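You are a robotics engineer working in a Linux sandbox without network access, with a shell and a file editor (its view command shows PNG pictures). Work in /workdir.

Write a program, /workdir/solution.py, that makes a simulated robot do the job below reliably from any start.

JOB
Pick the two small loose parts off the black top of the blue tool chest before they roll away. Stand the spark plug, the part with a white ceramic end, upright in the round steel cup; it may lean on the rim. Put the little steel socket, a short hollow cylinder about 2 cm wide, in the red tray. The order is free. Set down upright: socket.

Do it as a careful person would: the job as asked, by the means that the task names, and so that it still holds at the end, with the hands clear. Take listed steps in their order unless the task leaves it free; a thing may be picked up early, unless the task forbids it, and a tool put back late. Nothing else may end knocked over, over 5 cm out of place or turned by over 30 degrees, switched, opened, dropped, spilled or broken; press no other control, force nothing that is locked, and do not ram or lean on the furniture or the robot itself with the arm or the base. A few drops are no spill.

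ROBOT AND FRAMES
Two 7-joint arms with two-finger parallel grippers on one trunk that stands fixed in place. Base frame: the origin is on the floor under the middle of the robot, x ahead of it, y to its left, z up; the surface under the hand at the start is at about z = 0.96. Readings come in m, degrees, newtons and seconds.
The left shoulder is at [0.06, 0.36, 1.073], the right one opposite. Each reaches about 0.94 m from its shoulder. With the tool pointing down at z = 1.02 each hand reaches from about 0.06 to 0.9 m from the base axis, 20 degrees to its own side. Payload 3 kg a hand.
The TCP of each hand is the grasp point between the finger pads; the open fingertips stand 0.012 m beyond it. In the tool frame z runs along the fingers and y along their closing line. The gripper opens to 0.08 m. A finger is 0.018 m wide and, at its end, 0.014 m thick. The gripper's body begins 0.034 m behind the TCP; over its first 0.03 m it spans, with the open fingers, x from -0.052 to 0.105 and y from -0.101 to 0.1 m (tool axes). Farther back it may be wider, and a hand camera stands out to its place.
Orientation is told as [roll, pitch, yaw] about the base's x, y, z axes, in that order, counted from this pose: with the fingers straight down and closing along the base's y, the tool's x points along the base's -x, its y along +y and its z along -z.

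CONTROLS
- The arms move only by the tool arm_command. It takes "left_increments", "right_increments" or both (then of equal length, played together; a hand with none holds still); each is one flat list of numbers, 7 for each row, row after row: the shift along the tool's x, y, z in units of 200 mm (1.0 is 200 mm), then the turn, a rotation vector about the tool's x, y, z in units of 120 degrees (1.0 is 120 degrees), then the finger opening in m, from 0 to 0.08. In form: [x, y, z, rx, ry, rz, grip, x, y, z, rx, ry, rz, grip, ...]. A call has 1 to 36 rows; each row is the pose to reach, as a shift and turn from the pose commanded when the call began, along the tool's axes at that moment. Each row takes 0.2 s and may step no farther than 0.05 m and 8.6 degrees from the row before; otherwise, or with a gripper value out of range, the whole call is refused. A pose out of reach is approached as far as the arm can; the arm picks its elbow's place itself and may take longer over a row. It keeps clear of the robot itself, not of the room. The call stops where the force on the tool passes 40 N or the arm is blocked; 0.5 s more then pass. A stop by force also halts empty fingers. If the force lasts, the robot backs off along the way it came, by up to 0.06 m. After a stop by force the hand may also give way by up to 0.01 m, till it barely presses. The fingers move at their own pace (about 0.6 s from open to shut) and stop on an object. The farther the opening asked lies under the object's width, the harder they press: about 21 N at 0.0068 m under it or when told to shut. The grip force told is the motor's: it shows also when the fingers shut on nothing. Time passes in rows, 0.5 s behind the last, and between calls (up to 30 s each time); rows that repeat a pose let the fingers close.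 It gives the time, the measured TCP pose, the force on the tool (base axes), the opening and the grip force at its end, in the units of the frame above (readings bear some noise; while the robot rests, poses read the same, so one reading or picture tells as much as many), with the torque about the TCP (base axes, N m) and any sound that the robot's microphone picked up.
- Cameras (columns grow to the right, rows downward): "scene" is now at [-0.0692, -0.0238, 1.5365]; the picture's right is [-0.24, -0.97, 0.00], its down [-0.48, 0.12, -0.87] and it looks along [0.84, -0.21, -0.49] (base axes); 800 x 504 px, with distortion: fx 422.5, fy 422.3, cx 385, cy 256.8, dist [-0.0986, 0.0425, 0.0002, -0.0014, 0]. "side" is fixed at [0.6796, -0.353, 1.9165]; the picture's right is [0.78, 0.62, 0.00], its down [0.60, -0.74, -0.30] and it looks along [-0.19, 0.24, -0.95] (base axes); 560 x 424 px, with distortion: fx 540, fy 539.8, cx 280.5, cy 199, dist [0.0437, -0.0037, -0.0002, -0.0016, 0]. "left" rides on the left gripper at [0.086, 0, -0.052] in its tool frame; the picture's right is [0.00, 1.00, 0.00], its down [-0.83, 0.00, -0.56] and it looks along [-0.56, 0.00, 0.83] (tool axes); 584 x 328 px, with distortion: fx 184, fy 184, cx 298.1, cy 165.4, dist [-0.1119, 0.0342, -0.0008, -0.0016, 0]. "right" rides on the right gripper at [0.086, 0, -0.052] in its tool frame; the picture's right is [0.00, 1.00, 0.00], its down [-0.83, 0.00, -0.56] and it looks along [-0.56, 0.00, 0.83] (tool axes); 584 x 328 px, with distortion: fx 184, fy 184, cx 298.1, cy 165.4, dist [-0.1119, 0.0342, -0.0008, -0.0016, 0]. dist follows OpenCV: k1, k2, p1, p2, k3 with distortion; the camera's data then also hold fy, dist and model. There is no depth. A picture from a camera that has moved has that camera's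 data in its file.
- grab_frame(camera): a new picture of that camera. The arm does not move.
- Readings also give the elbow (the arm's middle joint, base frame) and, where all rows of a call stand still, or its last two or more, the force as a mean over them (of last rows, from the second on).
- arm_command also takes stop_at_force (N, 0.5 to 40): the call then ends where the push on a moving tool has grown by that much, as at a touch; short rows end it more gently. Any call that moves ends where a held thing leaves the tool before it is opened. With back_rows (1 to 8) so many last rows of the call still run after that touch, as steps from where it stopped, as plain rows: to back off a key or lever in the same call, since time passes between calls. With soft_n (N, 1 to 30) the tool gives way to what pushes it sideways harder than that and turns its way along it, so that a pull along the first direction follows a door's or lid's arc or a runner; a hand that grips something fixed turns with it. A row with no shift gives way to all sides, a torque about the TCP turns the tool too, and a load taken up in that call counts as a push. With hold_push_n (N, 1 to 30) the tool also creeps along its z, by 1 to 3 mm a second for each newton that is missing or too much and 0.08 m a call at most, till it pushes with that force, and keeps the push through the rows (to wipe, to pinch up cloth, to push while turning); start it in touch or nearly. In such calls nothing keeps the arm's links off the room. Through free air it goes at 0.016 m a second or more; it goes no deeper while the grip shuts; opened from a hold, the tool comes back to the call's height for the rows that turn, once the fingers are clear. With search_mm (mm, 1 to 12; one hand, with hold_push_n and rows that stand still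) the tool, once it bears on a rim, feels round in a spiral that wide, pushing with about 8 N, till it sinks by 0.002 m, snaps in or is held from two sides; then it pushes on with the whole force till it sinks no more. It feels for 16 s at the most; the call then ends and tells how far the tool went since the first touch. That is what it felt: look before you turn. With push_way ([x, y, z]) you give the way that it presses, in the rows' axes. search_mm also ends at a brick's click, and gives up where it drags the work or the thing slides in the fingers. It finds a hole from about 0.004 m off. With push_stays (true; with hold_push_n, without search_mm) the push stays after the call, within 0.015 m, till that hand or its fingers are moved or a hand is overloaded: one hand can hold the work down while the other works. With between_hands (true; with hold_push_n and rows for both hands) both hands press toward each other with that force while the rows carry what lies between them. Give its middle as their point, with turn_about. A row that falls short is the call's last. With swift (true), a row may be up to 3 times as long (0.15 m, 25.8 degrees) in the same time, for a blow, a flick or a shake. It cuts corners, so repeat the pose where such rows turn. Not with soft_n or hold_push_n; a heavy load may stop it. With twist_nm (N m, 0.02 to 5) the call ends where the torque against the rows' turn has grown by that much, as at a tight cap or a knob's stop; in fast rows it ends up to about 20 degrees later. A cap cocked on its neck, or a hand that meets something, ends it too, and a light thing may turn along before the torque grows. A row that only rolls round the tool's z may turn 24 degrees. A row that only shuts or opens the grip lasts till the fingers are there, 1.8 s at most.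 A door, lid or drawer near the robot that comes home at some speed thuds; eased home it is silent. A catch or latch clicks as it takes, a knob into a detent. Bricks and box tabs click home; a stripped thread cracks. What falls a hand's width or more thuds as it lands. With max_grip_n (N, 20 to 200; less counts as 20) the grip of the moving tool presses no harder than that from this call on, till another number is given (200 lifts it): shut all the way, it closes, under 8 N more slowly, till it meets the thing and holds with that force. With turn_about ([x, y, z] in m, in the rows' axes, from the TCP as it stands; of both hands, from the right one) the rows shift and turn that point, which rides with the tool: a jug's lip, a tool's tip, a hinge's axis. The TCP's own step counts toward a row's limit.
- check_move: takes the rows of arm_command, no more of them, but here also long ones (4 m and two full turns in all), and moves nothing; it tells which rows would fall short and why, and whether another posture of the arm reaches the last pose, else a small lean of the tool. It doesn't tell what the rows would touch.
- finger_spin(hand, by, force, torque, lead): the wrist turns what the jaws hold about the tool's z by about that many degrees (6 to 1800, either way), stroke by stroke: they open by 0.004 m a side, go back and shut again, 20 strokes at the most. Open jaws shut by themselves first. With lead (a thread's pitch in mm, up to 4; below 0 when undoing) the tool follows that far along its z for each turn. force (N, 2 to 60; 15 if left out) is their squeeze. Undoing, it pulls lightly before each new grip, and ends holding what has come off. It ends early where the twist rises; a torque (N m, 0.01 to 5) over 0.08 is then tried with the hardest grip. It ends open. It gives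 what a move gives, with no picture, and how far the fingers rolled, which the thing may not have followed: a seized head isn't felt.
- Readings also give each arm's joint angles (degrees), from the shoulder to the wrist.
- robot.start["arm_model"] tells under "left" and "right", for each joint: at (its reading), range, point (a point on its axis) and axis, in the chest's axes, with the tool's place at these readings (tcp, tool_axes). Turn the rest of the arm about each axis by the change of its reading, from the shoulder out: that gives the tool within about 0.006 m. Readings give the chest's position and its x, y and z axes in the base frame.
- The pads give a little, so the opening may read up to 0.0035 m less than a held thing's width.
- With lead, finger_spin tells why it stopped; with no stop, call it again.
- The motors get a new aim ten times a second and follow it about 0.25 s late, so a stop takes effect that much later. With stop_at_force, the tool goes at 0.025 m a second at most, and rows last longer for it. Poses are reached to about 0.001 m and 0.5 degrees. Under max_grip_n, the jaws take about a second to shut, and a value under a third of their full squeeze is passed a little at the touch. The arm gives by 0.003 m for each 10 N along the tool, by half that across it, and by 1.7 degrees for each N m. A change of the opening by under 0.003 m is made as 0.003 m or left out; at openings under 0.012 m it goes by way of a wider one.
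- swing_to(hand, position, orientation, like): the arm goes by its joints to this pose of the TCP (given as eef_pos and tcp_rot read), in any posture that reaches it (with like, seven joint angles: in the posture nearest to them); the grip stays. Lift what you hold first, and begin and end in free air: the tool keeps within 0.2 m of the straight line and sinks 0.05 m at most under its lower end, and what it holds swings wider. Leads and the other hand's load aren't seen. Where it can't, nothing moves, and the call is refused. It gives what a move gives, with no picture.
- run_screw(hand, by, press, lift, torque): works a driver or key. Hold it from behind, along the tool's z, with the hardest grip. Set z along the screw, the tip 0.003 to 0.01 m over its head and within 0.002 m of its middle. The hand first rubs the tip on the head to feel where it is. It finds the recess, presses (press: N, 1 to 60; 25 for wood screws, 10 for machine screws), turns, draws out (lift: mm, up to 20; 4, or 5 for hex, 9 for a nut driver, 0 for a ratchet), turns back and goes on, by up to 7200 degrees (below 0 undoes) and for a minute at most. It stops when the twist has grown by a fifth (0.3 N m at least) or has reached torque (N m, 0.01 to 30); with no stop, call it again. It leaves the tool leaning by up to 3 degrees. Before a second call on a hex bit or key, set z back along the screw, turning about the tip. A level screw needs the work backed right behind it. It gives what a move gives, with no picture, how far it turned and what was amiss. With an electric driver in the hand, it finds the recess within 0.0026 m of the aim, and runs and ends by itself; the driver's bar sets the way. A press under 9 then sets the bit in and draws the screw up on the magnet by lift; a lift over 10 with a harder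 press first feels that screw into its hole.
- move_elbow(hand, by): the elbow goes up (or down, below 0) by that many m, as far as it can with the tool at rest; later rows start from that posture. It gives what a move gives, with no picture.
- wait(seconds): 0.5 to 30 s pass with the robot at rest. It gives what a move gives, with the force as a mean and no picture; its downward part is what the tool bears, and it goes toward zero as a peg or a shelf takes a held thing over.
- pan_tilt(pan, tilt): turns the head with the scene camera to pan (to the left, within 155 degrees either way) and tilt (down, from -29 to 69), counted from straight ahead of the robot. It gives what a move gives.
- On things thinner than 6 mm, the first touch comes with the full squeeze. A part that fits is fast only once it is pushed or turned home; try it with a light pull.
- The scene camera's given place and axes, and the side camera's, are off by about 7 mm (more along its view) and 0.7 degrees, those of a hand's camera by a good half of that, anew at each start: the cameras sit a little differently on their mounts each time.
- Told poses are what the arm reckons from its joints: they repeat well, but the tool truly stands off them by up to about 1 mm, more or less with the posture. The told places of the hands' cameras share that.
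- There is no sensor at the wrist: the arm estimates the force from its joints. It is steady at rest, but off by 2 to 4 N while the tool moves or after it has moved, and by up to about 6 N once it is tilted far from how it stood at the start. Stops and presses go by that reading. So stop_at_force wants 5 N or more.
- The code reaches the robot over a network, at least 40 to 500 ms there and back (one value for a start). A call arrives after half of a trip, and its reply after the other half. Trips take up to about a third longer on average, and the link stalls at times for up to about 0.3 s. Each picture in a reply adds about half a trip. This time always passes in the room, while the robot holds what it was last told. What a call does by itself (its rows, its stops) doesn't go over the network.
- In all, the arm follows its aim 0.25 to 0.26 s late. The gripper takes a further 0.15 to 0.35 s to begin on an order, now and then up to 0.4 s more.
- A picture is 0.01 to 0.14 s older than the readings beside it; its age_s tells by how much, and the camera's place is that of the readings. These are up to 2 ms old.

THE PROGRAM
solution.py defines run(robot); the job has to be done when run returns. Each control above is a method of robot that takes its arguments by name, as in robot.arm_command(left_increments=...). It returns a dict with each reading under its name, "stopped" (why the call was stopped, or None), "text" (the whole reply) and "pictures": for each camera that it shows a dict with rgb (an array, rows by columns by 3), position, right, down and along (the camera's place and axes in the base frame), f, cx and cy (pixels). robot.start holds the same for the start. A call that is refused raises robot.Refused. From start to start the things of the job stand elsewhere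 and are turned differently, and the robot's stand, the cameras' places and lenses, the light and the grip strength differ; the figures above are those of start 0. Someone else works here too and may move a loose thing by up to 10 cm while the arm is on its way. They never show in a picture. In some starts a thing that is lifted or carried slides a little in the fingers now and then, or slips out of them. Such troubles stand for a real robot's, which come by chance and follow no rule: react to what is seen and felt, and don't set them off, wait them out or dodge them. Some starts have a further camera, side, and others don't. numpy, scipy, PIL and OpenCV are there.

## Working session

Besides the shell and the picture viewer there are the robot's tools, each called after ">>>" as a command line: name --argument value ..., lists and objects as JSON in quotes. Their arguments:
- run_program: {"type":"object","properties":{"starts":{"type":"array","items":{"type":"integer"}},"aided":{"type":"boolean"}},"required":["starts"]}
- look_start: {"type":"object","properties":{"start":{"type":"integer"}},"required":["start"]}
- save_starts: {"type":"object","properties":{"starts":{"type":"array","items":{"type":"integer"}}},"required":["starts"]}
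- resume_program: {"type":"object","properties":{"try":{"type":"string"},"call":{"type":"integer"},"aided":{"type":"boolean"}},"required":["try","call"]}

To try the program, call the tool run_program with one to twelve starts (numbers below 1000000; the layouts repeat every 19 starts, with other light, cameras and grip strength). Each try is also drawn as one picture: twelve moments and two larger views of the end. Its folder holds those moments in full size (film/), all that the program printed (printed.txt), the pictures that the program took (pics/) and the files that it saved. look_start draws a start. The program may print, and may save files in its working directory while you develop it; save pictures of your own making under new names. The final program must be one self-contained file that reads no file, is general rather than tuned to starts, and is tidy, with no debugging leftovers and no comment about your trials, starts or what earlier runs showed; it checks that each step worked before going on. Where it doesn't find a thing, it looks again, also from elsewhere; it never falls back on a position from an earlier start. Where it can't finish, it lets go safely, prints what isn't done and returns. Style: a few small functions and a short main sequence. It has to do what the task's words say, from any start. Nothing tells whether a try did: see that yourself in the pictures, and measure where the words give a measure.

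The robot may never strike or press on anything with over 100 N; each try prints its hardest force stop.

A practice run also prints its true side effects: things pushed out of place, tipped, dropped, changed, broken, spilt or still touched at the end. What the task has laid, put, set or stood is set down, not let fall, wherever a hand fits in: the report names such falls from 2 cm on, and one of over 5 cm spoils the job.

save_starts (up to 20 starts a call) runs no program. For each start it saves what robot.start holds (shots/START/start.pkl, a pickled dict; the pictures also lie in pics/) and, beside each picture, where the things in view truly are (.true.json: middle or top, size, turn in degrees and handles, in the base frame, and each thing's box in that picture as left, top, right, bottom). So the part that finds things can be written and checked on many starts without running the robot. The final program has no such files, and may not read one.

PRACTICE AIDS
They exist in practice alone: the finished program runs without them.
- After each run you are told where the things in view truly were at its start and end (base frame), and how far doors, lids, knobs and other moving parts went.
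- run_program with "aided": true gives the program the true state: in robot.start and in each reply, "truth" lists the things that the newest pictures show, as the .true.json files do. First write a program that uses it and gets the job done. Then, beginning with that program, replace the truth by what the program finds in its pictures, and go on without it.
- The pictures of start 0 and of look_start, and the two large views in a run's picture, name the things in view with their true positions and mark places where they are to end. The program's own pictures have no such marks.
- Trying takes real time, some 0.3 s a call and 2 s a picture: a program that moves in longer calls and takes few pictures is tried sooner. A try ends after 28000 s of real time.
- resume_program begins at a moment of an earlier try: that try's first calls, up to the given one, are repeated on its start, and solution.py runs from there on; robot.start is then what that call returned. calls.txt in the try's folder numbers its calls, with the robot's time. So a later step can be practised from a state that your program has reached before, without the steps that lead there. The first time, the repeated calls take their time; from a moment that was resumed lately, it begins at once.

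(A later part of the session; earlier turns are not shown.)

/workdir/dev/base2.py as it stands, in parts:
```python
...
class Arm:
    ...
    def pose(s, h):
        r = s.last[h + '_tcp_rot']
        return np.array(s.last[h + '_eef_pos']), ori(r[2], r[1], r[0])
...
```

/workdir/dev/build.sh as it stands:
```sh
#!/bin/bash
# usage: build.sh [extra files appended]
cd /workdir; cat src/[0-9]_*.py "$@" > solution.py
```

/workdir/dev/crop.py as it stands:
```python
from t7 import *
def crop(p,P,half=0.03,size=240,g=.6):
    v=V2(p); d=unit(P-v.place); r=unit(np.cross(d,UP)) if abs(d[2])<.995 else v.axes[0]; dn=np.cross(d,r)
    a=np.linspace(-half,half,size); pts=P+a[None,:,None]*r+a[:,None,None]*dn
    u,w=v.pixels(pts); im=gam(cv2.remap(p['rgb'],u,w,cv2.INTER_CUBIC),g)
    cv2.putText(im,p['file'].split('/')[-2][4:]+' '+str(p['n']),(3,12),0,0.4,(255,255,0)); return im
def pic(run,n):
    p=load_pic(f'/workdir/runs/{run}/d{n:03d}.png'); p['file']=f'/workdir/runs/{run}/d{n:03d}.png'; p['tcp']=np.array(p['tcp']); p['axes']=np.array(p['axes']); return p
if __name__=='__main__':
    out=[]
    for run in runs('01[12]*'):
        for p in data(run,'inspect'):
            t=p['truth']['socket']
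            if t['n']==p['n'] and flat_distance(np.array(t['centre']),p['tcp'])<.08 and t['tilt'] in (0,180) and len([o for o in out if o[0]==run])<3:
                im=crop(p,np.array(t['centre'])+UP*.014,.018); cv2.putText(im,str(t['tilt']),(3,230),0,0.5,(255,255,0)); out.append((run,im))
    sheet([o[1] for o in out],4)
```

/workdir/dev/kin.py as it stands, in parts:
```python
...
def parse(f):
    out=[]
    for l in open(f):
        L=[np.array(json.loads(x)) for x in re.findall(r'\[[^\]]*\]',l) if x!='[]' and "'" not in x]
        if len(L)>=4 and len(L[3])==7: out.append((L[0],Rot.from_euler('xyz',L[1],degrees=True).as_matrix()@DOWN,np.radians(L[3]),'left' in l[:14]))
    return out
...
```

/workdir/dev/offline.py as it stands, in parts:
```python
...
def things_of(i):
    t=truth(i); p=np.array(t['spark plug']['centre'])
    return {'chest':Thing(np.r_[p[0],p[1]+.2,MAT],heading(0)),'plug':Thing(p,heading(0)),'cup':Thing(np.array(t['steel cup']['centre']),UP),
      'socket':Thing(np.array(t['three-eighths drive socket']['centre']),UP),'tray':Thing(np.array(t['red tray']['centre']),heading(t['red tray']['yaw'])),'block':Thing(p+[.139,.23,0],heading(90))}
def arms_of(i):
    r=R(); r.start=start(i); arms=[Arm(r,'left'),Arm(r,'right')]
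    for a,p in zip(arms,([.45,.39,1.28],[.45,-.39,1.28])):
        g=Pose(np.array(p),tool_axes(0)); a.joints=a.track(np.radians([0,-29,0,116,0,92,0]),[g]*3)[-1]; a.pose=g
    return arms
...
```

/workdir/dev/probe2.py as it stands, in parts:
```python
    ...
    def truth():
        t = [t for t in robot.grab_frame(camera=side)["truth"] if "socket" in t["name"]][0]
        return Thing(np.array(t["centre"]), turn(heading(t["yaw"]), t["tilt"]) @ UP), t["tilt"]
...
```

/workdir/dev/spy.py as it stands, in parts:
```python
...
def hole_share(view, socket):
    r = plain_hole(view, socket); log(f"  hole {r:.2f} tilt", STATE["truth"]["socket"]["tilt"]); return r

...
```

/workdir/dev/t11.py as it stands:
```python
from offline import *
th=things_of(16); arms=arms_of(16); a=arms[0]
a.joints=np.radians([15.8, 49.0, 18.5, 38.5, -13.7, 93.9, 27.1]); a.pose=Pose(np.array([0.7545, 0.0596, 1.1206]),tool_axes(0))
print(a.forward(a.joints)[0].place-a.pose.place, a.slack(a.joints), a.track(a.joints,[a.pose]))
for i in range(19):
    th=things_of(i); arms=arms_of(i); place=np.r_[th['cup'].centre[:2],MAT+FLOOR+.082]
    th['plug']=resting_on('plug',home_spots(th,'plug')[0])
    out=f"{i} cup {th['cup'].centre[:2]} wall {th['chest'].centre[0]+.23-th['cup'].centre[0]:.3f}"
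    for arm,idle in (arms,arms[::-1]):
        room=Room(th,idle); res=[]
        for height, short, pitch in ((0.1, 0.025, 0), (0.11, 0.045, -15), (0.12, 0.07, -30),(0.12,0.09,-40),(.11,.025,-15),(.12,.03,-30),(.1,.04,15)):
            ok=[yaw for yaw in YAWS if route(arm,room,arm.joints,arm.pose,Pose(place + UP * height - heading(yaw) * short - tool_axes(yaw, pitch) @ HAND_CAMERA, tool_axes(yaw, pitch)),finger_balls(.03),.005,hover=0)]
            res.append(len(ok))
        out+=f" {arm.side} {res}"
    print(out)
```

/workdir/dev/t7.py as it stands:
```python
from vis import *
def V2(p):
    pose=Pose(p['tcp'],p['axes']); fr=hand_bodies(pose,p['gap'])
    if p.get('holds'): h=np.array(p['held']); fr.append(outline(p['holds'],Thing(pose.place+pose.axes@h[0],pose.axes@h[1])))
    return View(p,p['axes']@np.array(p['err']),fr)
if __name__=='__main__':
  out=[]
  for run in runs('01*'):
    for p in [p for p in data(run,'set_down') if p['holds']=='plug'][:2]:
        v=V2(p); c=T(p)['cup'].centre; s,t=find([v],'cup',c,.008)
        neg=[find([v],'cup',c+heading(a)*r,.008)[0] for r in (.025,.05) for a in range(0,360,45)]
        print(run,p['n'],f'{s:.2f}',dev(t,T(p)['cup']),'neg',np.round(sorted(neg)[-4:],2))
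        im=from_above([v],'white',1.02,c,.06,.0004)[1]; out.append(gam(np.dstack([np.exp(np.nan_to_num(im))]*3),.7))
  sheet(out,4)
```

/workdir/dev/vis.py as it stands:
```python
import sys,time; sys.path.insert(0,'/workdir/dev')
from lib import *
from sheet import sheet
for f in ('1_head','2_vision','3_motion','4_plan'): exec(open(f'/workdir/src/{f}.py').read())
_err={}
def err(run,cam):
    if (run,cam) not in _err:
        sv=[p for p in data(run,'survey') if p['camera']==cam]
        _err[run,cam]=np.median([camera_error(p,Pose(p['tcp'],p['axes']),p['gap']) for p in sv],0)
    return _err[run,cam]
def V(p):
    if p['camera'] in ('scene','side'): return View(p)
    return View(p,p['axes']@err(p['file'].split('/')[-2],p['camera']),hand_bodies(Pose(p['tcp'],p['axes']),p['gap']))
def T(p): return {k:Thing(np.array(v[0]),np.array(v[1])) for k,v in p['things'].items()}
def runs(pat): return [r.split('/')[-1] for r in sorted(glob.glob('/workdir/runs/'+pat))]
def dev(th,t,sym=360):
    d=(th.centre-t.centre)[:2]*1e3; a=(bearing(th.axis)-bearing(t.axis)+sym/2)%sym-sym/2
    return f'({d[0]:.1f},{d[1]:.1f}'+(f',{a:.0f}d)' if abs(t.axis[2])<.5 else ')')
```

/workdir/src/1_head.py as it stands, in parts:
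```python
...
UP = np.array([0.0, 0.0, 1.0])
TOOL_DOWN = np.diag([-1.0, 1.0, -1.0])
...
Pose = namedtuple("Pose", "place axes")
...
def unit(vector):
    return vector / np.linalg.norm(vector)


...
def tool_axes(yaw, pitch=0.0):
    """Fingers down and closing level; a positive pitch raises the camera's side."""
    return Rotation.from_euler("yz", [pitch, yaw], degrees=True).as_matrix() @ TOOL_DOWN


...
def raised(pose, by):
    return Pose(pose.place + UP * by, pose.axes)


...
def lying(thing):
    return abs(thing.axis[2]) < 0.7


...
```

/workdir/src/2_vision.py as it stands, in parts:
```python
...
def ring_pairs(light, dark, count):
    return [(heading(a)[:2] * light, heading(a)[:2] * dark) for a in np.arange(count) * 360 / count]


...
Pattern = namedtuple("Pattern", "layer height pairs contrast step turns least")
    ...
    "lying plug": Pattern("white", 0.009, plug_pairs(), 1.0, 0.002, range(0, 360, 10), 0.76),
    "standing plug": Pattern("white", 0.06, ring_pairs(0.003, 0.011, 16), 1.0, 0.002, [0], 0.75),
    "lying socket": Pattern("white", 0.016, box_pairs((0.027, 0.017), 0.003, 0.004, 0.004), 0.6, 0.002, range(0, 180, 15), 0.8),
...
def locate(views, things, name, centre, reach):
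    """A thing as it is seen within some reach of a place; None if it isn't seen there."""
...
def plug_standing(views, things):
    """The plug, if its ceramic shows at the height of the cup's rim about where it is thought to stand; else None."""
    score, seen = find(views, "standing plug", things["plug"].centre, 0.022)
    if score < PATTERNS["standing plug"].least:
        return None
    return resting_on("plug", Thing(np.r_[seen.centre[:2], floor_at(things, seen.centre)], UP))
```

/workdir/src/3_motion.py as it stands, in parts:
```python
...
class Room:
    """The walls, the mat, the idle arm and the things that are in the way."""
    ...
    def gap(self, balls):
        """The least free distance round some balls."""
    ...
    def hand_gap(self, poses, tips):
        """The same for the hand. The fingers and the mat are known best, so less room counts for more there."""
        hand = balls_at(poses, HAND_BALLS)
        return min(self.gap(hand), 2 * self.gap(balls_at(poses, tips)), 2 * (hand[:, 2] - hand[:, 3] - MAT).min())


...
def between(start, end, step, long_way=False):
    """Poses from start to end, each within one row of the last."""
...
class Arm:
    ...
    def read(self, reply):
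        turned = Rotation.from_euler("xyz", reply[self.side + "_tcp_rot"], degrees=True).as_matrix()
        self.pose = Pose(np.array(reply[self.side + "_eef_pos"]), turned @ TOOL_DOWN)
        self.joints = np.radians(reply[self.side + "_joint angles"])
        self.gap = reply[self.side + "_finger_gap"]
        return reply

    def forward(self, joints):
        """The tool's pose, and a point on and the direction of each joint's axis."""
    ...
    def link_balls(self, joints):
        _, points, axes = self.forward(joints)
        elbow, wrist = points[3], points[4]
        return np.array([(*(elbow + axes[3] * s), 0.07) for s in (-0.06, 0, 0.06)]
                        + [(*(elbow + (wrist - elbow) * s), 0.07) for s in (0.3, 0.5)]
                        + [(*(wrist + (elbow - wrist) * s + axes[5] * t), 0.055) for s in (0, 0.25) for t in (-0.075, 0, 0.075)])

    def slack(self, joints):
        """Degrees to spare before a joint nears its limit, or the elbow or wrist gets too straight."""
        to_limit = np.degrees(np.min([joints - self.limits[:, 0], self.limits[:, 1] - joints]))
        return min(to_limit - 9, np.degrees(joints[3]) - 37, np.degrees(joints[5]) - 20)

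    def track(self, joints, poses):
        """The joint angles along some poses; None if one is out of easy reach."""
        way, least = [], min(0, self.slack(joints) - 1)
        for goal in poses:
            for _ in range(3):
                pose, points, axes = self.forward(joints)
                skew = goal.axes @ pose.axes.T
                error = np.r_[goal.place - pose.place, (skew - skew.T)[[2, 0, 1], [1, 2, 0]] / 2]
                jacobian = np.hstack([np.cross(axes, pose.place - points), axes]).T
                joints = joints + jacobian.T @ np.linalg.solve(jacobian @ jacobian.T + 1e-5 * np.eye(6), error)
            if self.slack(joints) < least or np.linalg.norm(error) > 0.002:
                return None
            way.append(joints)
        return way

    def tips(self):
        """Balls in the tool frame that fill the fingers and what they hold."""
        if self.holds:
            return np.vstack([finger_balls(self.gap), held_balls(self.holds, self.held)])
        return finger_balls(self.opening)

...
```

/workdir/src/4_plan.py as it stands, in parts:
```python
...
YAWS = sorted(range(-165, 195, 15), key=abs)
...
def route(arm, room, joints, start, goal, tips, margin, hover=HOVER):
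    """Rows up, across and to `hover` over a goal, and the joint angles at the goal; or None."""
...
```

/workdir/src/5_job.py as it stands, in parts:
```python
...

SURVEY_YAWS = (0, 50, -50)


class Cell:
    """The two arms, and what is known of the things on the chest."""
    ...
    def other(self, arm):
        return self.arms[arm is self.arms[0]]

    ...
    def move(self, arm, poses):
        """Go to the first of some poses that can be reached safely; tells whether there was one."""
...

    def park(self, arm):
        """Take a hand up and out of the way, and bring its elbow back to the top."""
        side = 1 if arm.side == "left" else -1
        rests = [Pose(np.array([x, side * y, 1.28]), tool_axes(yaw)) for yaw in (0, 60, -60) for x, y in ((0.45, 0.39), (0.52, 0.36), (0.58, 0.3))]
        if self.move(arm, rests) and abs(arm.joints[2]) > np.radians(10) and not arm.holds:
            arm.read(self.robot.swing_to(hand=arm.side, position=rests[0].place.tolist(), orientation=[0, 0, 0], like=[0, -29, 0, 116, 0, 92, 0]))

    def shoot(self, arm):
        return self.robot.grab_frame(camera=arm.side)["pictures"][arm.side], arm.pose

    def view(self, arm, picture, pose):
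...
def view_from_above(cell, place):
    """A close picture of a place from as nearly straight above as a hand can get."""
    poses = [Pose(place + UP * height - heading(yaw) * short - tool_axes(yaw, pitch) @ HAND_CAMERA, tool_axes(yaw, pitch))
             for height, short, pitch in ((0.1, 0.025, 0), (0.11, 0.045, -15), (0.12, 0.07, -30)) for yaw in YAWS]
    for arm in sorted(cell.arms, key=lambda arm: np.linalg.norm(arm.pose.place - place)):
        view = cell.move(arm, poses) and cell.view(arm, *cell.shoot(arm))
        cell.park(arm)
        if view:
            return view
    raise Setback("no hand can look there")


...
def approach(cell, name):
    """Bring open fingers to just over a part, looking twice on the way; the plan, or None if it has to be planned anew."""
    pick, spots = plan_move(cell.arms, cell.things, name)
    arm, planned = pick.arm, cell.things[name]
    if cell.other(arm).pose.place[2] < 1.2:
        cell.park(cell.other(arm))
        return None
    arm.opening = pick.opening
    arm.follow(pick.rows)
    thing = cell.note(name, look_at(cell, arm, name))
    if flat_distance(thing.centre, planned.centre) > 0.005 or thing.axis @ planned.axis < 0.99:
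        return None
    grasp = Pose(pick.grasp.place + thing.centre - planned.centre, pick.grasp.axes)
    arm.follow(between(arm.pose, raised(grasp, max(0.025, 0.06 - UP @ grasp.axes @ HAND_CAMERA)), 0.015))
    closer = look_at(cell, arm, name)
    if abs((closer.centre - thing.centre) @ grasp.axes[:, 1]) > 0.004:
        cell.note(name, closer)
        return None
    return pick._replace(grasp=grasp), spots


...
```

```bash
cd /workdir/dev && cat > t14.py <<'E'
from crop import *
rows=[]
for run in runs('01[1-9]*'):
    for f in sorted(glob.glob(f'/workdir/runs/{run}/d[0-9]*.json')):
        j=json.load(open(f))
        if 'err' not in j or 'socket' not in j['truth'] or j.get('holds')=='socket': continue
        t=j['truth']['socket']
        if t['n']!=j['n'] or 5<t['tilt']<175: continue
        d=np.array(t['centre'])+UP*.014-np.array(j['position'])
        if np.linalg.norm(d)>.17 or unit(d)@np.array(j['along'])<.6: continue
        p=pic(run,j['n']); v=V2(p); th=T(p); th['chest']=th['cup']
        s=locate([v],th,'socket',np.array(t['centre']),.02)
        rows.append((round(np.degrees(np.arctan2(np.hypot(*d[:2]),-d[2]))),t['tilt']>90,None if not s else 'L' if lying(s) else round(float(hole_share(v,s)),2)))
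for lo in range(0,60,8):
    for inv in (False,True):
        r=[x[2] for x in rows if lo<=x[0]<lo+8 and x[1]==inv]
        if r: n=sorted(x for x in r if isinstance(x,float)); print(lo,'inv' if inv else 'up',len(r),'none',r.count(None),'lying',r.count('L'),n[:5],n[-2:])
for i in range(19): t=truth(i); print(i,t['red tray']['centre'][:2],round(t['spark plug']['centre'][0]+.23-t['red tray']['centre'][0],3),end=' | ')
E
OMP_NUM_THREADS=1 python t14.py
```

```text
8 up 38 none 0 lying 0 [0.72, 0.73, 0.75, 0.79, 0.79] [1.01, 1.04]
8 inv 5 none 0 lying 0 [0.1, 0.1, 0.11, 0.25, 0.27] [0.25, 0.27]
16 up 14 none 0 lying 0 [0.75, 0.85, 0.88, 0.88, 0.89] [0.97, 0.99]
16 inv 2 none 0 lying 0 [0.23, 0.23] [0.23, 0.23]
32 up 10 none 0 lying 0 [0.62, 0.63, 0.64, 0.65, 0.69] [0.83, 0.88]
48 up 33 none 0 lying 0 [0.55, 0.7, 0.7, 0.71, 0.72] [0.91, 0.92]
48 inv 3 none 0 lying 0 [0.4, 0.42, 0.43] [0.42, 0.43]
56 up 6 none 0 lying 0 [0.72, 0.74, 0.75, 0.81, 0.81] [0.81, 0.83]
0 [0.603, 0.116] 0.246 | 1 [0.512, -0.008] 0.387 | 2 [0.566, 0.127] 0.333 | 3 [0.615, -0.087] 0.284 | 4 [0.646, 0.145] 0.253 | 5 [0.7, 0.06] 0.249 | 6 [0.515, -0.067] 0.384 | 7 [0.589, -0.042] 0.31 | 8 [0.694, 0.05] 0.155 | 9 [0.538, 0.145] 0.361 | 10 [0.645, 0.148] 0.254 | 11 [0.544, 0.133] 0.355 | 12 [0.599, 0.085] 0.35 | 13 [0.542, -0.094] 0.307 | 14 [0.528, 0.114] 0.371 | 15 [0.698, 0.107] 0.201 | 16 [0.681, 0.071] 0.268 | 17 [0.698, 0.116] 0.201 | 18 [0.718, 0.145] 0.181 | 
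```

```bash
cd /workdir && python - <<'E'
import re
p='src/2_vision.py'; s=open(p).read()
s=s.replace('''"standing plug": Pattern("white", 0.06, ring_pairs(0.003, 0.011, 16), 1.0, 0.002, [0], 0.75),''','''"standing plug": Pattern("white", 0.06, [((s, side * 0.004), (s, side * 0.009)) for s in (-0.004, 0, 0.004) for side in (-1, 1)],
                             1.0, 0.0015, range(0, 180, 15), 0.75),''')
s=s.replace('things["plug"].centre, 0.022)','things["plug"].centre, 0.014)')
open(p,'w').write(s)
p='src/5_job.py'; s=open(p).read()
s=s.replace("((0.1, 0.025, 0), (0.11, 0.045, -15), (0.12, 0.07, -30)) for yaw in YAWS]","STEEP_VIEWS for yaw in YAWS]")
s=s.replace("SURVEY_YAWS = (0, 50, -50)\n","SURVEY_YAWS = (0, 50, -50)\n# The camera's height over a place, how far short of it it stays, and the hand's pitch; the steepest view first.\nSTEEP_VIEWS = ((0.1, 0.025, 0), (0.11, 0.045, -15), (0.12, 0.07, -30), (0.12, 0.09, -40), (0.11, 0.115, -30))\n")
open(p,'w').write(s)
E
```

```text
(no output)
```

>>> save_starts --starts '[35]'

```text
shots/35: start.pkl, pics/000_scene.true.json, pics/000_right.true.json, pics/000_left.true.json, pics/000_side.true.json
```

```bash
cd /workdir/dev && cat > t15.py <<'E'
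from offline import *
th=things_of(35); arms=arms_of(35); a=arms[0]
a.joints=np.radians([15.8, 49.0, 18.5, 38.5, -13.7, 93.9, 27.1]); a.pose=Pose(np.array([0.7545, 0.0596, 1.1206]),Rotation.from_euler('xyz',[-.2,.1,-.1],degrees=True).as_matrix()@TOOL_DOWN)
print(a.forward(a.joints)[0].place-a.pose.place, a.slack(a.joints), np.degrees(a.track(a.joints,[a.pose])))
room=Room(th,arms[1])
for x,y in ((0.45, 0.39), (0.52, 0.36), (0.58, 0.3)):
    g=Pose(np.array([x,y,1.28]),tool_axes(0)); print(x,bool(route(a,room,a.joints,a.pose,g,a.tips(),.005,hover=0)))
    for h in (0,.01):
        q=a.joints; 
        for p in [raised(a.pose,h)]+between(raised(a.pose,h),g,.03)[:4]:
            sl=a.slack; a.slack=lambda j:0; q=a.track(q,[p])[-1]; a.slack=sl; print('  ',np.degrees(q[3]).round(1),end='')
        print()
E
OMP_NUM_THREADS=1 python t15.py
```

```text
[-8.83542143e-05  4.13353460e-04 -4.19641185e-04] 1.5 [[ 15.93818967  49.29803289  18.4698613   37.88867743 -13.70887347
   94.19617521  27.10308969]]
0.45 False
   37.9Traceback (most recent call last):
  File "/workdir/dev/t15.py", line 11, in <module>
    sl=a.slack; a.slack=lambda j:0; q=a.track(q,[p])[-1]; a.slack=sl; print('  ',np.degrees(q[3]).round(1),end='')
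                                      ~~~~~~~~~~~~~~^^^^
TypeError: 'NoneType' object is not subscriptable
```

```bash
cd /workdir/dev && cat > t15.py <<'E'
from offline import *
th=things_of(35); arms=arms_of(35); a=arms[0]
a.joints=np.radians([15.8, 49.0, 18.5, 38.5, -13.7, 93.9, 27.1]); a.pose=Pose(np.array([0.7545, 0.0596, 1.1206]),Rotation.from_euler('xyz',[-.2,.1,-.1],degrees=True).as_matrix()@TOOL_DOWN)
def step(self,joints,goal):
    errs=[]
    for _ in range(3):
        pose, points, axes = self.forward(joints)
        skew = goal.axes @ pose.axes.T
        error = np.r_[goal.place - pose.place, (skew - skew.T)[[2, 0, 1], [1, 2, 0]] / 2]
        jacobian = np.hstack([np.cross(axes, pose.place - points), axes]).T
        joints = joints + jacobian.T @ np.linalg.solve(jacobian @ jacobian.T + 1e-5 * np.eye(6), error); errs.append(np.linalg.norm(error))
    return joints,errs
g=Pose(np.array([.45,.39,1.28]),tool_axes(0))
for h in (0,.01):
    q=a.joints
    for p in [raised(a.pose,h)]+between(raised(a.pose,h),g,.03)[:3]:
        q,e=step(a,q,p); print(h,np.degrees(q).round(1),np.round(e,4))
room=Room(th,arms[1]); print(room.gap(a.link_balls(a.joints)),room.hand_gap([a.pose],a.tips()),room.hand_gap([g],a.tips()))
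E
OMP_NUM_THREADS=1 python t15.py
```

```text
0 [ 15.9  49.3  18.5  37.9 -13.7  94.2  27.1] [0.001 0.    0.   ]
0 [ 10.5  38.2  20.7  56.2 -12.4  87.5  27.5] [0.0298 0.0382 0.0056]
0 [  6.9  30.9  21.6  66.6 -10.7  84.4  26.6] [0.0297 0.0074 0.0001]
0 [ 3.9 24.7 22.1 74.7 -8.9 82.3 25.2] [0.0298 0.0048 0.    ]
0.01 [ 18.2  54.1  17.6  27.2 -14.1  99.7  26.2] [0.0105 0.0012 0.0004]
0.01 [ -7.6  35.1  45.9  69.7 -25.4  87.2  36.7] [0.0295 0.7261 0.2384]
0.01 [ -7.3  36.8  46.1  64.2 -25.4  88.5  33.1] [0.0641 0.0019 0.    ]
0.01 [-13.4  30.8  48.2  72.6 -22.3  86.   32. ] [0.0296 0.0098 0.    ]
0.18322447000343053 0.14131658343667214 0.44599999999999995
```

```bash
cd /workdir && python - <<'E'
p='src/3_motion.py'; s=open(p).read()
old=s[s.index("    def track(self, joints, poses):"):s.index("    def tips(self):")]
new='''    def solve(self, joints, goal):
        """The nearest joint angles that put the tool at a pose; None if there are none."""
        for _ in range(7):
            pose, points, axes = self.forward(joints)
            skew = goal.axes @ pose.axes.T
            error = np.r_[goal.place - pose.place, (skew - skew.T)[[2, 0, 1], [1, 2, 0]] / 2]
            if np.linalg.norm(error) < 0.0005:
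                return joints
            jacobian = np.hstack([np.cross(axes, pose.place - points), axes]).T
            joints = joints + jacobian.T @ np.linalg.solve(jacobian @ jacobian.T + 1e-5 * np.eye(6), error)
        return None

    def track(self, joints, poses):
        """The joint angles along some poses; None if one is out of easy reach."""
        way, least = [], min(0, self.slack(joints) - 2)
        for goal in poses:
            joints = self.solve(joints, goal)
            if joints is None or self.slack(joints) < least:
                return None
            way.append(joints)
        return way

'''
s=s.replace(old,new); open(p,'w').write(s)
p='src/5_job.py'; s=open(p).read()
old=s[s.index("    def park(self, arm):"):s.index("    def shoot(self, arm):")]
new='''    def park(self, arm):
        """Take a hand up and out of the way, and bring its elbow back to the top; tells whether it got there."""
        side = 1 if arm.side == "left" else -1
        rests = [Pose(np.array([x, side * y, 1.28]), tool_axes(yaw)) for yaw in (0, 60, -60) for x, y in ((0.45, 0.39), (0.52, 0.36), (0.58, 0.3))]
        parked = self.move(arm, rests)
        if parked and abs(arm.joints[2]) > np.radians(10) and not arm.holds:
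            arm.read(self.robot.swing_to(hand=arm.side, position=rests[0].place.tolist(), orientation=[0, 0, 0], like=[0, -29, 0, 116, 0, 92, 0]))
        return parked

'''
s=s.replace(old,new)
s=s.replace('''    if cell.other(arm).pose.place[2] < 1.2:
        cell.park(cell.other(arm))
        return None
''','''    if cell.other(arm).pose.place[2] < 1.2 and cell.park(cell.other(arm)):
        return None
''')
open(p,'w').write(s)
E
cd dev; sed -i 's/for height, short, pitch in ((0.1, 0.025, 0).*/for height, short, pitch in ((0.1, 0.025, 0), (0.11, 0.045, -15), (0.12, 0.07, -30), (0.12, 0.09, -40), (0.11, 0.115, -30)):/' t11.py; (OMP_NUM_THREADS=1 python t11.py | tail -19 > /tmp/a.txt &) ; OMP_NUM_THREADS=1 python offline.py; sleep 20; cat /tmp/a.txt
```

```text
0 socket r y0 t10 o28 -> y0 t10 0.5s | plug r y0 t30 o41 -> y-15 t55 0.1s
1 socket l y0 t0 o42 -> y0 t0 0.0s | plug r y0 t0 o27 -> RELAY y-45 t15 1.8s
2 socket r y-30 t10 o28 -> y0 t10 0.6s | plug r y0 t35 o27 -> y60 t55 0.4s
3 socket l y0 t0 o42 -> y0 t0 0.0s | plug r y0 t35 o41 -> y90 t55 0.4s
4 socket r y0 t0 o42 -> y0 t0 0.0s | plug r y0 t35 o41 -> y90 t55 0.5s
5 socket r y0 t0 o42 -> y0 t0 0.1s | plug r y0 t0 o41 -> RELAY y45 t0 6.0s
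6 socket r y120 t0 o42 -> y0 t0 0.1s | plug r y0 t15 o41 -> RELAY y-45 t0 2.7s
7 socket r y45 t20 o42 -> y0 t20 0.1s | plug r y0 t35 o41 -> y90 t55 0.4s
8 socket r y-15 t0 o43 -> y0 t0 0.0s | plug r y0 t35 o41 -> y90 t55 0.6s
9 socket r y0 t0 o42 -> y0 t0 0.1s | plug r y0 t35 o41 -> y75 t55 0.2s
10 socket r y0 t0 o42 -> y0 t0 0.0s | plug r y0 t35 o41 -> y-30 t55 0.1s
11 socket r y0 t0 o42 -> y0 t0 0.1s | plug r y0 t35 o41 -> y90 t55 0.5s
12 socket r y0 t0 o42 -> y0 t0 0.0s | plug r y0 t0 o41 -> RELAY y45 t0 5.9s
13 socket l y0 t0 o42 -> y0 t0 0.0s | plug r y22 t0 o52 -> RELAY y-45 t10 1.5s
14 socket r y0 t0 o42 -> y0 t0 0.0s | plug r y0 t35 o41 -> y-30 t55 0.2s
15 socket l y0 t0 o42 -> y0 t0 0.0s | plug r y0 t35 o41 -> y90 t55 0.5s
16 socket r y0 t0 o42 -> y0 t0 0.0s | plug r y0 t0 o41 -> RELAY y45 t0 5.8s
17 socket r y0 t0 o42 -> y15 t5 2.8s | plug r y0 t0 o27 -> RELAY y-45 t15 3.1s
18 socket l y0 t0 o42 -> y0 t0 0.0s | plug r y0 t15 o27 -> RELAY y-45 t0 2.8s
```

```bash
sleep 45; cat /tmp/a.txt | cut -c1-100
```

```text
0 cup [ 0.749 -0.225] wall 0.100 left [0, 0, 0, 0, 0] right [7, 10, 7, 9, 11]
1 cup [ 0.711 -0.237] wall 0.188 left [0, 0, 0, 0, 0] right [20, 21, 16, 14, 15]
2 cup [ 0.696 -0.161] wall 0.203 left [3, 0, 3, 7, 7] right [21, 20, 16, 15, 15]
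3 cup [ 0.499 -0.151] wall 0.400 left [15, 20, 14, 11, 12] right [20, 21, 21, 20, 20]
4 cup [ 0.619 -0.182] wall 0.280 left [7, 0, 9, 8, 8] right [21, 20, 20, 18, 19]
5 cup [ 0.882 -0.178] wall 0.067 left [0, 0, 0, 0, 0] right [0, 0, 0, 5, 6]
6 cup [ 0.733 -0.228] wall 0.166 left [0, 0, 0, 0, 0] right [20, 21, 15, 14, 14]
7 cup [ 0.648 -0.22 ] wall 0.251 left [2, 0, 3, 5, 6] right [21, 21, 20, 16, 20]
8 cup [ 0.434 -0.15 ] wall 0.415 left [14, 21, 13, 12, 13] right [17, 22, 21, 18, 18]
9 cup [ 0.546 -0.16 ] wall 0.353 left [13, 20, 12, 9, 10] right [22, 20, 20, 20, 20]
10 cup [ 0.809 -0.188] wall 0.090 left [0, 0, 0, 0, 0] right [7, 0, 5, 7, 9]
11 cup [ 0.603 -0.165] wall 0.296 left [10, 13, 10, 9, 9] right [21, 20, 20, 19, 19]
12 cup [ 0.638 -0.153] wall 0.311 left [8, 0, 10, 9, 9] right [21, 20, 20, 15, 17]
13 cup [ 0.633 -0.221] wall 0.216 left [4, 0, 5, 4, 5] right [21, 21, 20, 17, 20]
14 cup [ 0.815 -0.23 ] wall 0.084 left [0, 0, 0, 0, 0] right [6, 0, 5, 7, 9]
15 cup [ 0.627 -0.169] wall 0.272 left [8, 0, 9, 8, 9] right [21, 20, 20, 16, 19]
16 cup [ 0.888 -0.195] wall 0.061 left [0, 0, 0, 0, 0] right [0, 0, 0, 5, 5]
17 cup [ 0.748 -0.193] wall 0.151 left [0, 0, 0, 0, 0] right [19, 21, 15, 13, 13]
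18 cup [ 0.739 -0.191] wall 0.160 left [0, 0, 0, 1, 2] right [21, 21, 14, 14, 14]
```

```bash
cd /workdir && dev/build.sh dev/spy.py && python -c "import ast;ast.parse(open('solution.py').read())"
```

```text
(no output)
```

>>> run_program --starts '[43,54,41,42,44,45,46,47,48,49]' --aided true

```text
start 43: the program ran to its end; ended at 200 s after 85 calls; force stops 0; side effects: none; picture: runs/021_start43/film.png
truly, at the start (base frame, m): spark plug middle [0.719, -0.3, 0.969], turned 90.0 degrees; steel cup middle [0.882, -0.178, 0.99], turned 65.0 degrees; three-eighths drive socket middle [0.763, -0.204, 0.974], turned -9.0 degrees; red tray middle [0.7, 0.06, 0.971], turned 86.0 degrees
truly, at the end (base frame, m): spark plug middle [0.879, -0.178, 1.005], turned 80.0 degrees; steel cup middle [0.882, -0.178, 0.99], turned 65.0 degrees; three-eighths drive socket middle [0.705, 0.057, 0.978], turned -9.0 degrees; red tray middle [0.7, 0.06, 0.971], turned 86.0 degrees
truly, parts that move: top tool chest drawer slides from 0 (shut) to 375 (open) mm: 0 at the start, 0 to 0 on the way, 0 at the end; second tool chest drawer slides from 0 (shut) to 375 (open) mm: 0 at the start, 0 to 0 on the way, 0 at the end; third tool chest drawer slides from 0 (shut) to 375 (open) mm: 0 at the start, 0 to 0 on the way, 0 at the end
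Looking again: the cup is not where it was
The plug stands in the cup and the socket in the tray.

start 54: the program ran to its end; ended at 295 s after 117 calls; force stops 0; side effects: none; picture: runs/021_start54/film.png
truly, at the start (base frame, m): spark plug middle [0.719, -0.3, 0.969], turned 90.0 degrees; steel cup middle [0.888, -0.195, 0.99], turned 48.0 degrees; three-eighths drive socket middle [0.556, -0.141, 0.974], turned 50.0 degrees; red tray middle [0.681, 0.071, 0.971], turned 140.0 degrees; sanding block middle [0.858, -0.07, 0.971], turned 90.0 degrees; top tool chest drawer middle [0.619, -0.1, 0.872], slid to 0.0 (shut 0.0, open 0.375)
truly, at the end (base frame, m): spark plug middle [0.888, -0.195, 1.005], turned 83.0 degrees; steel cup middle [0.888, -0.195, 0.99], turned 48.0 degrees; three-eighths drive socket middle [0.678, 0.071, 0.978], turned 147.0 degrees; red tray middle [0.681, 0.071, 0.971], turned 140.0 degrees
truly, parts that move: top tool chest drawer slides from 0 (shut) to 375 (open) mm: 0 at the start, 0 to 0 on the way, 0 at the end; second tool chest drawer slides from 0 (shut) to 375 (open) mm: 0 at the start, 0 to 0 on the way, 0 at the end; third tool chest drawer slides from 0 (shut) to 375 (open) mm: 0 at the start, 0 to 0 on the way, 0 at the end; fourth tool chest drawer slides from 0 (shut) to 375 (open) mm: 0 at the start, 0 to 0 on the way, 0 at the end
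Looking again: the socket is not in the fingers
Looking again: the cup is not where it was
The plug stands in the cup and the socket in the tray.

start 41: the program ran to its end; ended at 126 s after 53 calls; force stops 0; side effects: none; picture: runs/021_start41/film.png
truly, at the start (base frame, m): spark plug middle [0.669, -0.3, 0.969], turned 90.0 degrees; steel cup middle [0.499, -0.151, 0.99], turned 174.0 degrees; three-eighths drive socket middle [0.738, 0.101, 0.974], turned -33.0 degrees; red tray middle [0.615, -0.087, 0.971], turned 81.0 degrees
truly, at the end (base frame, m): spark plug middle [0.5, -0.153, 1.005], turned -176.0 degrees; steel cup middle [0.499, -0.151, 0.99], turned 174.0 degrees; three-eighths drive socket middle [0.616, -0.088, 0.978], turned -34.0 degrees; red tray middle [0.615, -0.087, 0.971], turned 81.0 degrees
truly, parts that move: top tool chest drawer slides from 0 (shut) to 375 (open) mm: 0 at the start, 0 to 0 on the way, 0 at the end; second tool chest drawer slides from 0 (shut) to 375 (open) mm: 0 at the start, 0 to 0 on the way, 0 at the end; third tool chest drawer slides from 0 (shut) to 375 (open) mm: 0 at the start, 0 to 0 on the way, 0 at the end; fourth tool chest drawer slides from 0 (shut) to 375 (open) mm: 0 at the start, 0 to 0 on the way, 0 at the end
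The plug stands in the cup and the socket in the tray.

start 42: the program ran to its end; ended at 112 s after 52 calls; force stops 0; side effects: none; picture: runs/021_start42/film.png
truly, at the start (base frame, m): spark plug middle [0.669, -0.3, 0.969], turned 90.0 degrees; steel cup middle [0.619, -0.182, 0.99], turned 55.0 degrees; three-eighths drive socket middle [0.509, -0.241, 0.974], turned 39.0 degrees; red tray middle [0.646, 0.145, 0.971], turned -144.0 degrees; top tool chest drawer middle [0.569, -0.1, 0.872], slid to 0.0 (shut 0.0, open 0.375)
truly, at the end (base frame, m): spark plug middle [0.615, -0.185, 1.005], turned 154.0 degrees; steel cup middle [0.619, -0.182, 0.99], turned 55.0 degrees; three-eighths drive socket middle [0.648, 0.147, 0.978], turned 39.0 degrees; red tray middle [0.646, 0.145, 0.971], turned -144.0 degrees
truly, parts that move: top tool chest drawer slides from 0 (shut) to 375 (open) mm: 0 at the start, 0 to 0 on the way, 0 at the end; second tool chest drawer slides from 0 (shut) to 375 (open) mm: 0 at the start, 0 to 0 on the way, 0 at the end; third tool chest drawer slides from 0 (shut) to 375 (open) mm: 0 at the start, 0 to 0 on the way, 0 at the end; fourth tool chest drawer slides from 0 (shut) to 375 (open) mm: 0 at the start, 0 to 0 on the way, 0 at the end
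The plug stands in the cup and the socket in the tray.

start 44: the program ran to its end; ended at 141 s after 66 calls; force stops 0; side effects: none; picture: runs/021_start44/film.png
truly, at the start (base frame, m): spark plug middle [0.669, -0.35, 0.969], turned 90.0 degrees; steel cup middle [0.733, -0.228, 0.99], turned 97.0 degrees; three-eighths drive socket middle [0.678, -0.159, 0.974], turned 5.0 degrees; red tray middle [0.515, -0.067, 0.971], turned -75.0 degrees; sanding block middle [0.808, -0.12, 0.971], turned 90.0 degrees; top tool chest drawer middle [0.569, -0.15, 0.872], slid to 0.0 (shut 0.0, open 0.375)
truly, at the end (base frame, m): spark plug middle [0.732, -0.227, 1.005], turned 41.0 degrees; steel cup middle [0.733, -0.228, 0.99], turned 97.0 degrees; three-eighths drive socket middle [0.516, -0.07, 0.978], turned -120.0 degrees; red tray middle [0.515, -0.067, 0.971], turned -75.0 degrees; cam bearing cap middle [0.43, 0.58, 0.891], turned 75.0 degrees; cam bearing cap middle [0.485, 0.58, 0.891], turned 89.0 degrees; cam bearing cap middle [0.54, 0.58, 0.891], turned 103.0 degrees
truly, parts that move: top tool chest drawer slides from 0 (shut) to 375 (open) mm: 0 at the start, 0 to 0 on the way, 0 at the end; second tool chest drawer slides from 0 (shut) to 375 (open) mm: 0 at the start, 0 to 0 on the way, 0 at the end; third tool chest drawer slides from 0 (shut) to 375 (open) mm: 0 at the start, 0 to 0 on the way, 0 at the end; fourth tool chest drawer slides from 0 (shut) to 375 (open) mm: 0 at the start, 0 to 0 on the way, 0 at the end
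The plug stands in the cup and the socket in the tray.

start 45: the program ran to its end; ended at 110 s after 52 calls; force stops 0; side effects: none; picture: runs/021_start45/film.png
truly, at the start (base frame, m): spark plug middle [0.669, -0.35, 0.969], turned 90.0 degrees; steel cup middle [0.648, -0.22, 0.99], turned 90.0 degrees; three-eighths drive socket middle [0.64, -0.288, 0.974], turned 5.0 degrees; red tray middle [0.589, -0.042, 0.971], turned -86.0 degrees
truly, at the end (base frame, m): spark plug middle [0.646, -0.221, 1.005], turned 154.0 degrees; steel cup middle [0.648, -0.22, 0.99], turned 90.0 degrees; three-eighths drive socket middle [0.592, -0.045, 0.978], turned -41.0 degrees; red tray middle [0.59, -0.041, 0.971], turned -86.0 degrees; cam bearing cap middle [0.43, 0.58, 0.891], turned 75.0 degrees; cam bearing cap middle [0.485, 0.58, 0.891], turned 89.0 degrees; cam bearing cap middle [0.54, 0.58, 0.891], turned 103.0 degrees
truly, parts that move: top tool chest drawer slides from 0 (shut) to 375 (open) mm: 0 at the start, 0 to 0 on the way, 0 at the end; second tool chest drawer slides from 0 (shut) to 375 (open) mm: 0 at the start, 0 to 0 on the way, 0 at the end; third tool chest drawer slides from 0 (shut) to 375 (open) mm: 0 at the start, 0 to 0 on the way, 0 at the end; fourth tool chest drawer slides from 0 (shut) to 375 (open) mm: 0 at the start, 0 to 0 on the way, 0 at the end
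The plug stands in the cup and the socket in the tray.

start 46: the program ran to its end; ended at 163 s after 82 calls; force stops 0; side effects: none; picture: runs/021_start46/film.png
truly, at the start (base frame, m): spark plug middle [0.619, -0.3, 0.969], turned 90.0 degrees; steel cup middle [0.434, -0.15, 0.99], turned 51.0 degrees; three-eighths drive socket middle [0.519, -0.117, 0.974], turned -108.0 degrees; red tray middle [0.694, 0.05, 0.971], turned -172.0 degrees; top tool chest drawer middle [0.519, -0.1, 0.872], slid to 0.0 (shut 0.0, open 0.375); sanding block middle [0.758, -0.07, 0.971], turned 90.0 degrees
truly, at the end (base frame, m): spark plug middle [0.484, -0.21, 1.005], turned 169.0 degrees; steel cup middle [0.485, -0.208, 0.99], turned 52.0 degrees; three-eighths drive socket middle [0.698, 0.048, 0.978], turned -137.0 degrees; red tray middle [0.694, 0.05, 0.971], turned -172.0 degrees
truly, parts that move: top tool chest drawer slides from 0 (shut) to 375 (open) mm: 0 at the start, 0 to 0 on the way, 0 at the end; second tool chest drawer slides from 0 (shut) to 375 (open) mm: 0 at the start, 0 to 0 on the way, 0 at the end; third tool chest drawer slides from 0 (shut) to 375 (open) mm: 0 at the start, 0 to 0 on the way, 0 at the end; fourth tool chest drawer slides from 0 (shut) to 375 (open) mm: 0 at the start, 0 to 0 on the way, 0 at the end
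Looking again: the fingers met something beside the socket
The plug stands in the cup and the socket in the tray.

start 47: the program ran to its end; ended at 291 s after 119 calls; force stops 0; side effects: none; picture: runs/021_start47/film.png
truly, at the start (base frame, m): spark plug middle [0.669, -0.3, 0.969], turned 90.0 degrees; steel cup middle [0.546, -0.16, 0.99], turned 33.0 degrees; three-eighths drive socket middle [0.747, -0.019, 0.974], turned 57.0 degrees; red tray middle [0.538, 0.145, 0.971], turned 111.0 degrees; sanding block middle [0.808, -0.07, 0.971], turned 90.0 degrees
truly, at the end (base frame, m): spark plug middle [0.549, -0.156, 1.005], turned 157.0 degrees; steel cup middle [0.546, -0.16, 0.99], turned 33.0 degrees; three-eighths drive socket middle [0.536, 0.154, 0.978], turned -151.0 degrees; red tray middle [0.538, 0.145, 0.971], turned 111.0 degrees
truly, parts that move: top tool chest drawer slides from 0 (shut) to 375 (open) mm: 0 at the start, 0 to 0 on the way, 0 at the end; second tool chest drawer slides from 0 (shut) to 375 (open) mm: 0 at the start, 0 to 0 on the way, 0 at the end; third tool chest drawer slides from 0 (shut) to 375 (open) mm: 0 at the start, 0 to 0 on the way, 0 at the end; fourth tool chest drawer slides from 0 (shut) to 375 (open) mm: 0 at the start, 0 to 0 on the way, 0 at the end
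Looking again: the socket is not where it was
Looking again: the socket is not in the fingers
The plug stands in the cup and the socket in the tray.

start 48: the program ran to its end; ended at 170 s after 77 calls; force stops 0; side effects: none; picture: runs/021_start48/film.png
truly, at the start (base frame, m): spark plug middle [0.669, -0.3, 0.969], turned 90.0 degrees; steel cup middle [0.809, -0.188, 0.99], turned 107.0 degrees; three-eighths drive socket middle [0.709, -0.002, 0.974], turned -27.0 degrees; red tray middle [0.645, 0.148, 0.971], turned 109.0 degrees; top tool chest drawer middle [0.569, -0.1, 0.872], slid to 0.0 (shut 0.0, open 0.375); sanding block middle [0.808, -0.07, 0.971], turned 90.0 degrees
truly, at the end (base frame, m): spark plug middle [0.806, -0.185, 1.005], turned 79.0 degrees; steel cup middle [0.809, -0.188, 0.99], turned 107.0 degrees; three-eighths drive socket middle [0.647, 0.15, 0.978], turned -30.0 degrees; red tray middle [0.645, 0.148, 0.971], turned 109.0 degrees
truly, parts that move: top tool chest drawer slides from 0 (shut) to 375 (open) mm: 0 at the start, 0 to 0 on the way, 0 at the end; second tool chest drawer slides from 0 (shut) to 375 (open) mm: 0 at the start, 0 to 0 on the way, 0 at the end; third tool chest drawer slides from 0 (shut) to 375 (open) mm: 0 at the start, 0 to 0 on the way, 0 at the end; fourth tool chest drawer slides from 0 (shut) to 375 (open) mm: 0 at the start, 0 to 0 on the way, 0 at the end
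Looking again: the socket is not where it was
The plug stands in the cup and the socket in the tray.

start 49: the program ran to its end; ended at 173 s after 76 calls; force stops 0; side effects: none; picture: runs/021_start49/film.png
truly, at the start (base frame, m): spark plug middle [0.669, -0.3, 0.969], turned 90.0 degrees; steel cup middle [0.603, -0.165, 0.99], turned 30.0 degrees; three-eighths drive socket middle [0.803, -0.192, 0.974], turned 87.0 degrees; red tray middle [0.544, 0.133, 0.971], turned -83.0 degrees
truly, at the end (base frame, m): spark plug middle [0.608, -0.16, 1.005], turned 157.0 degrees; steel cup middle [0.603, -0.165, 0.99], turned 30.0 degrees; three-eighths drive socket middle [0.545, 0.134, 0.978], turned 81.0 degrees; red tray middle [0.544, 0.133, 0.971], turned -83.0 degrees
truly, parts that move: top tool chest drawer slides from 0 (shut) to 375 (open) mm: 0 at the start, 0 to 0 on the way, 0 at the end; second tool chest drawer slides from 0 (shut) to 375 (open) mm: 0 at the start, 0 to 0 on the way, 0 at the end; third tool chest drawer slides from 0 (shut) to 375 (open) mm: 0 at the start, 0 to 0 on the way, 0 at the end; fourth tool chest drawer slides from 0 (shut) to 375 (open) mm: 0 at the start, 0 to 0 on the way, 0 at the end
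Looking again: the socket is not where it was
The plug stands in the cup and the socket in the tray.
```

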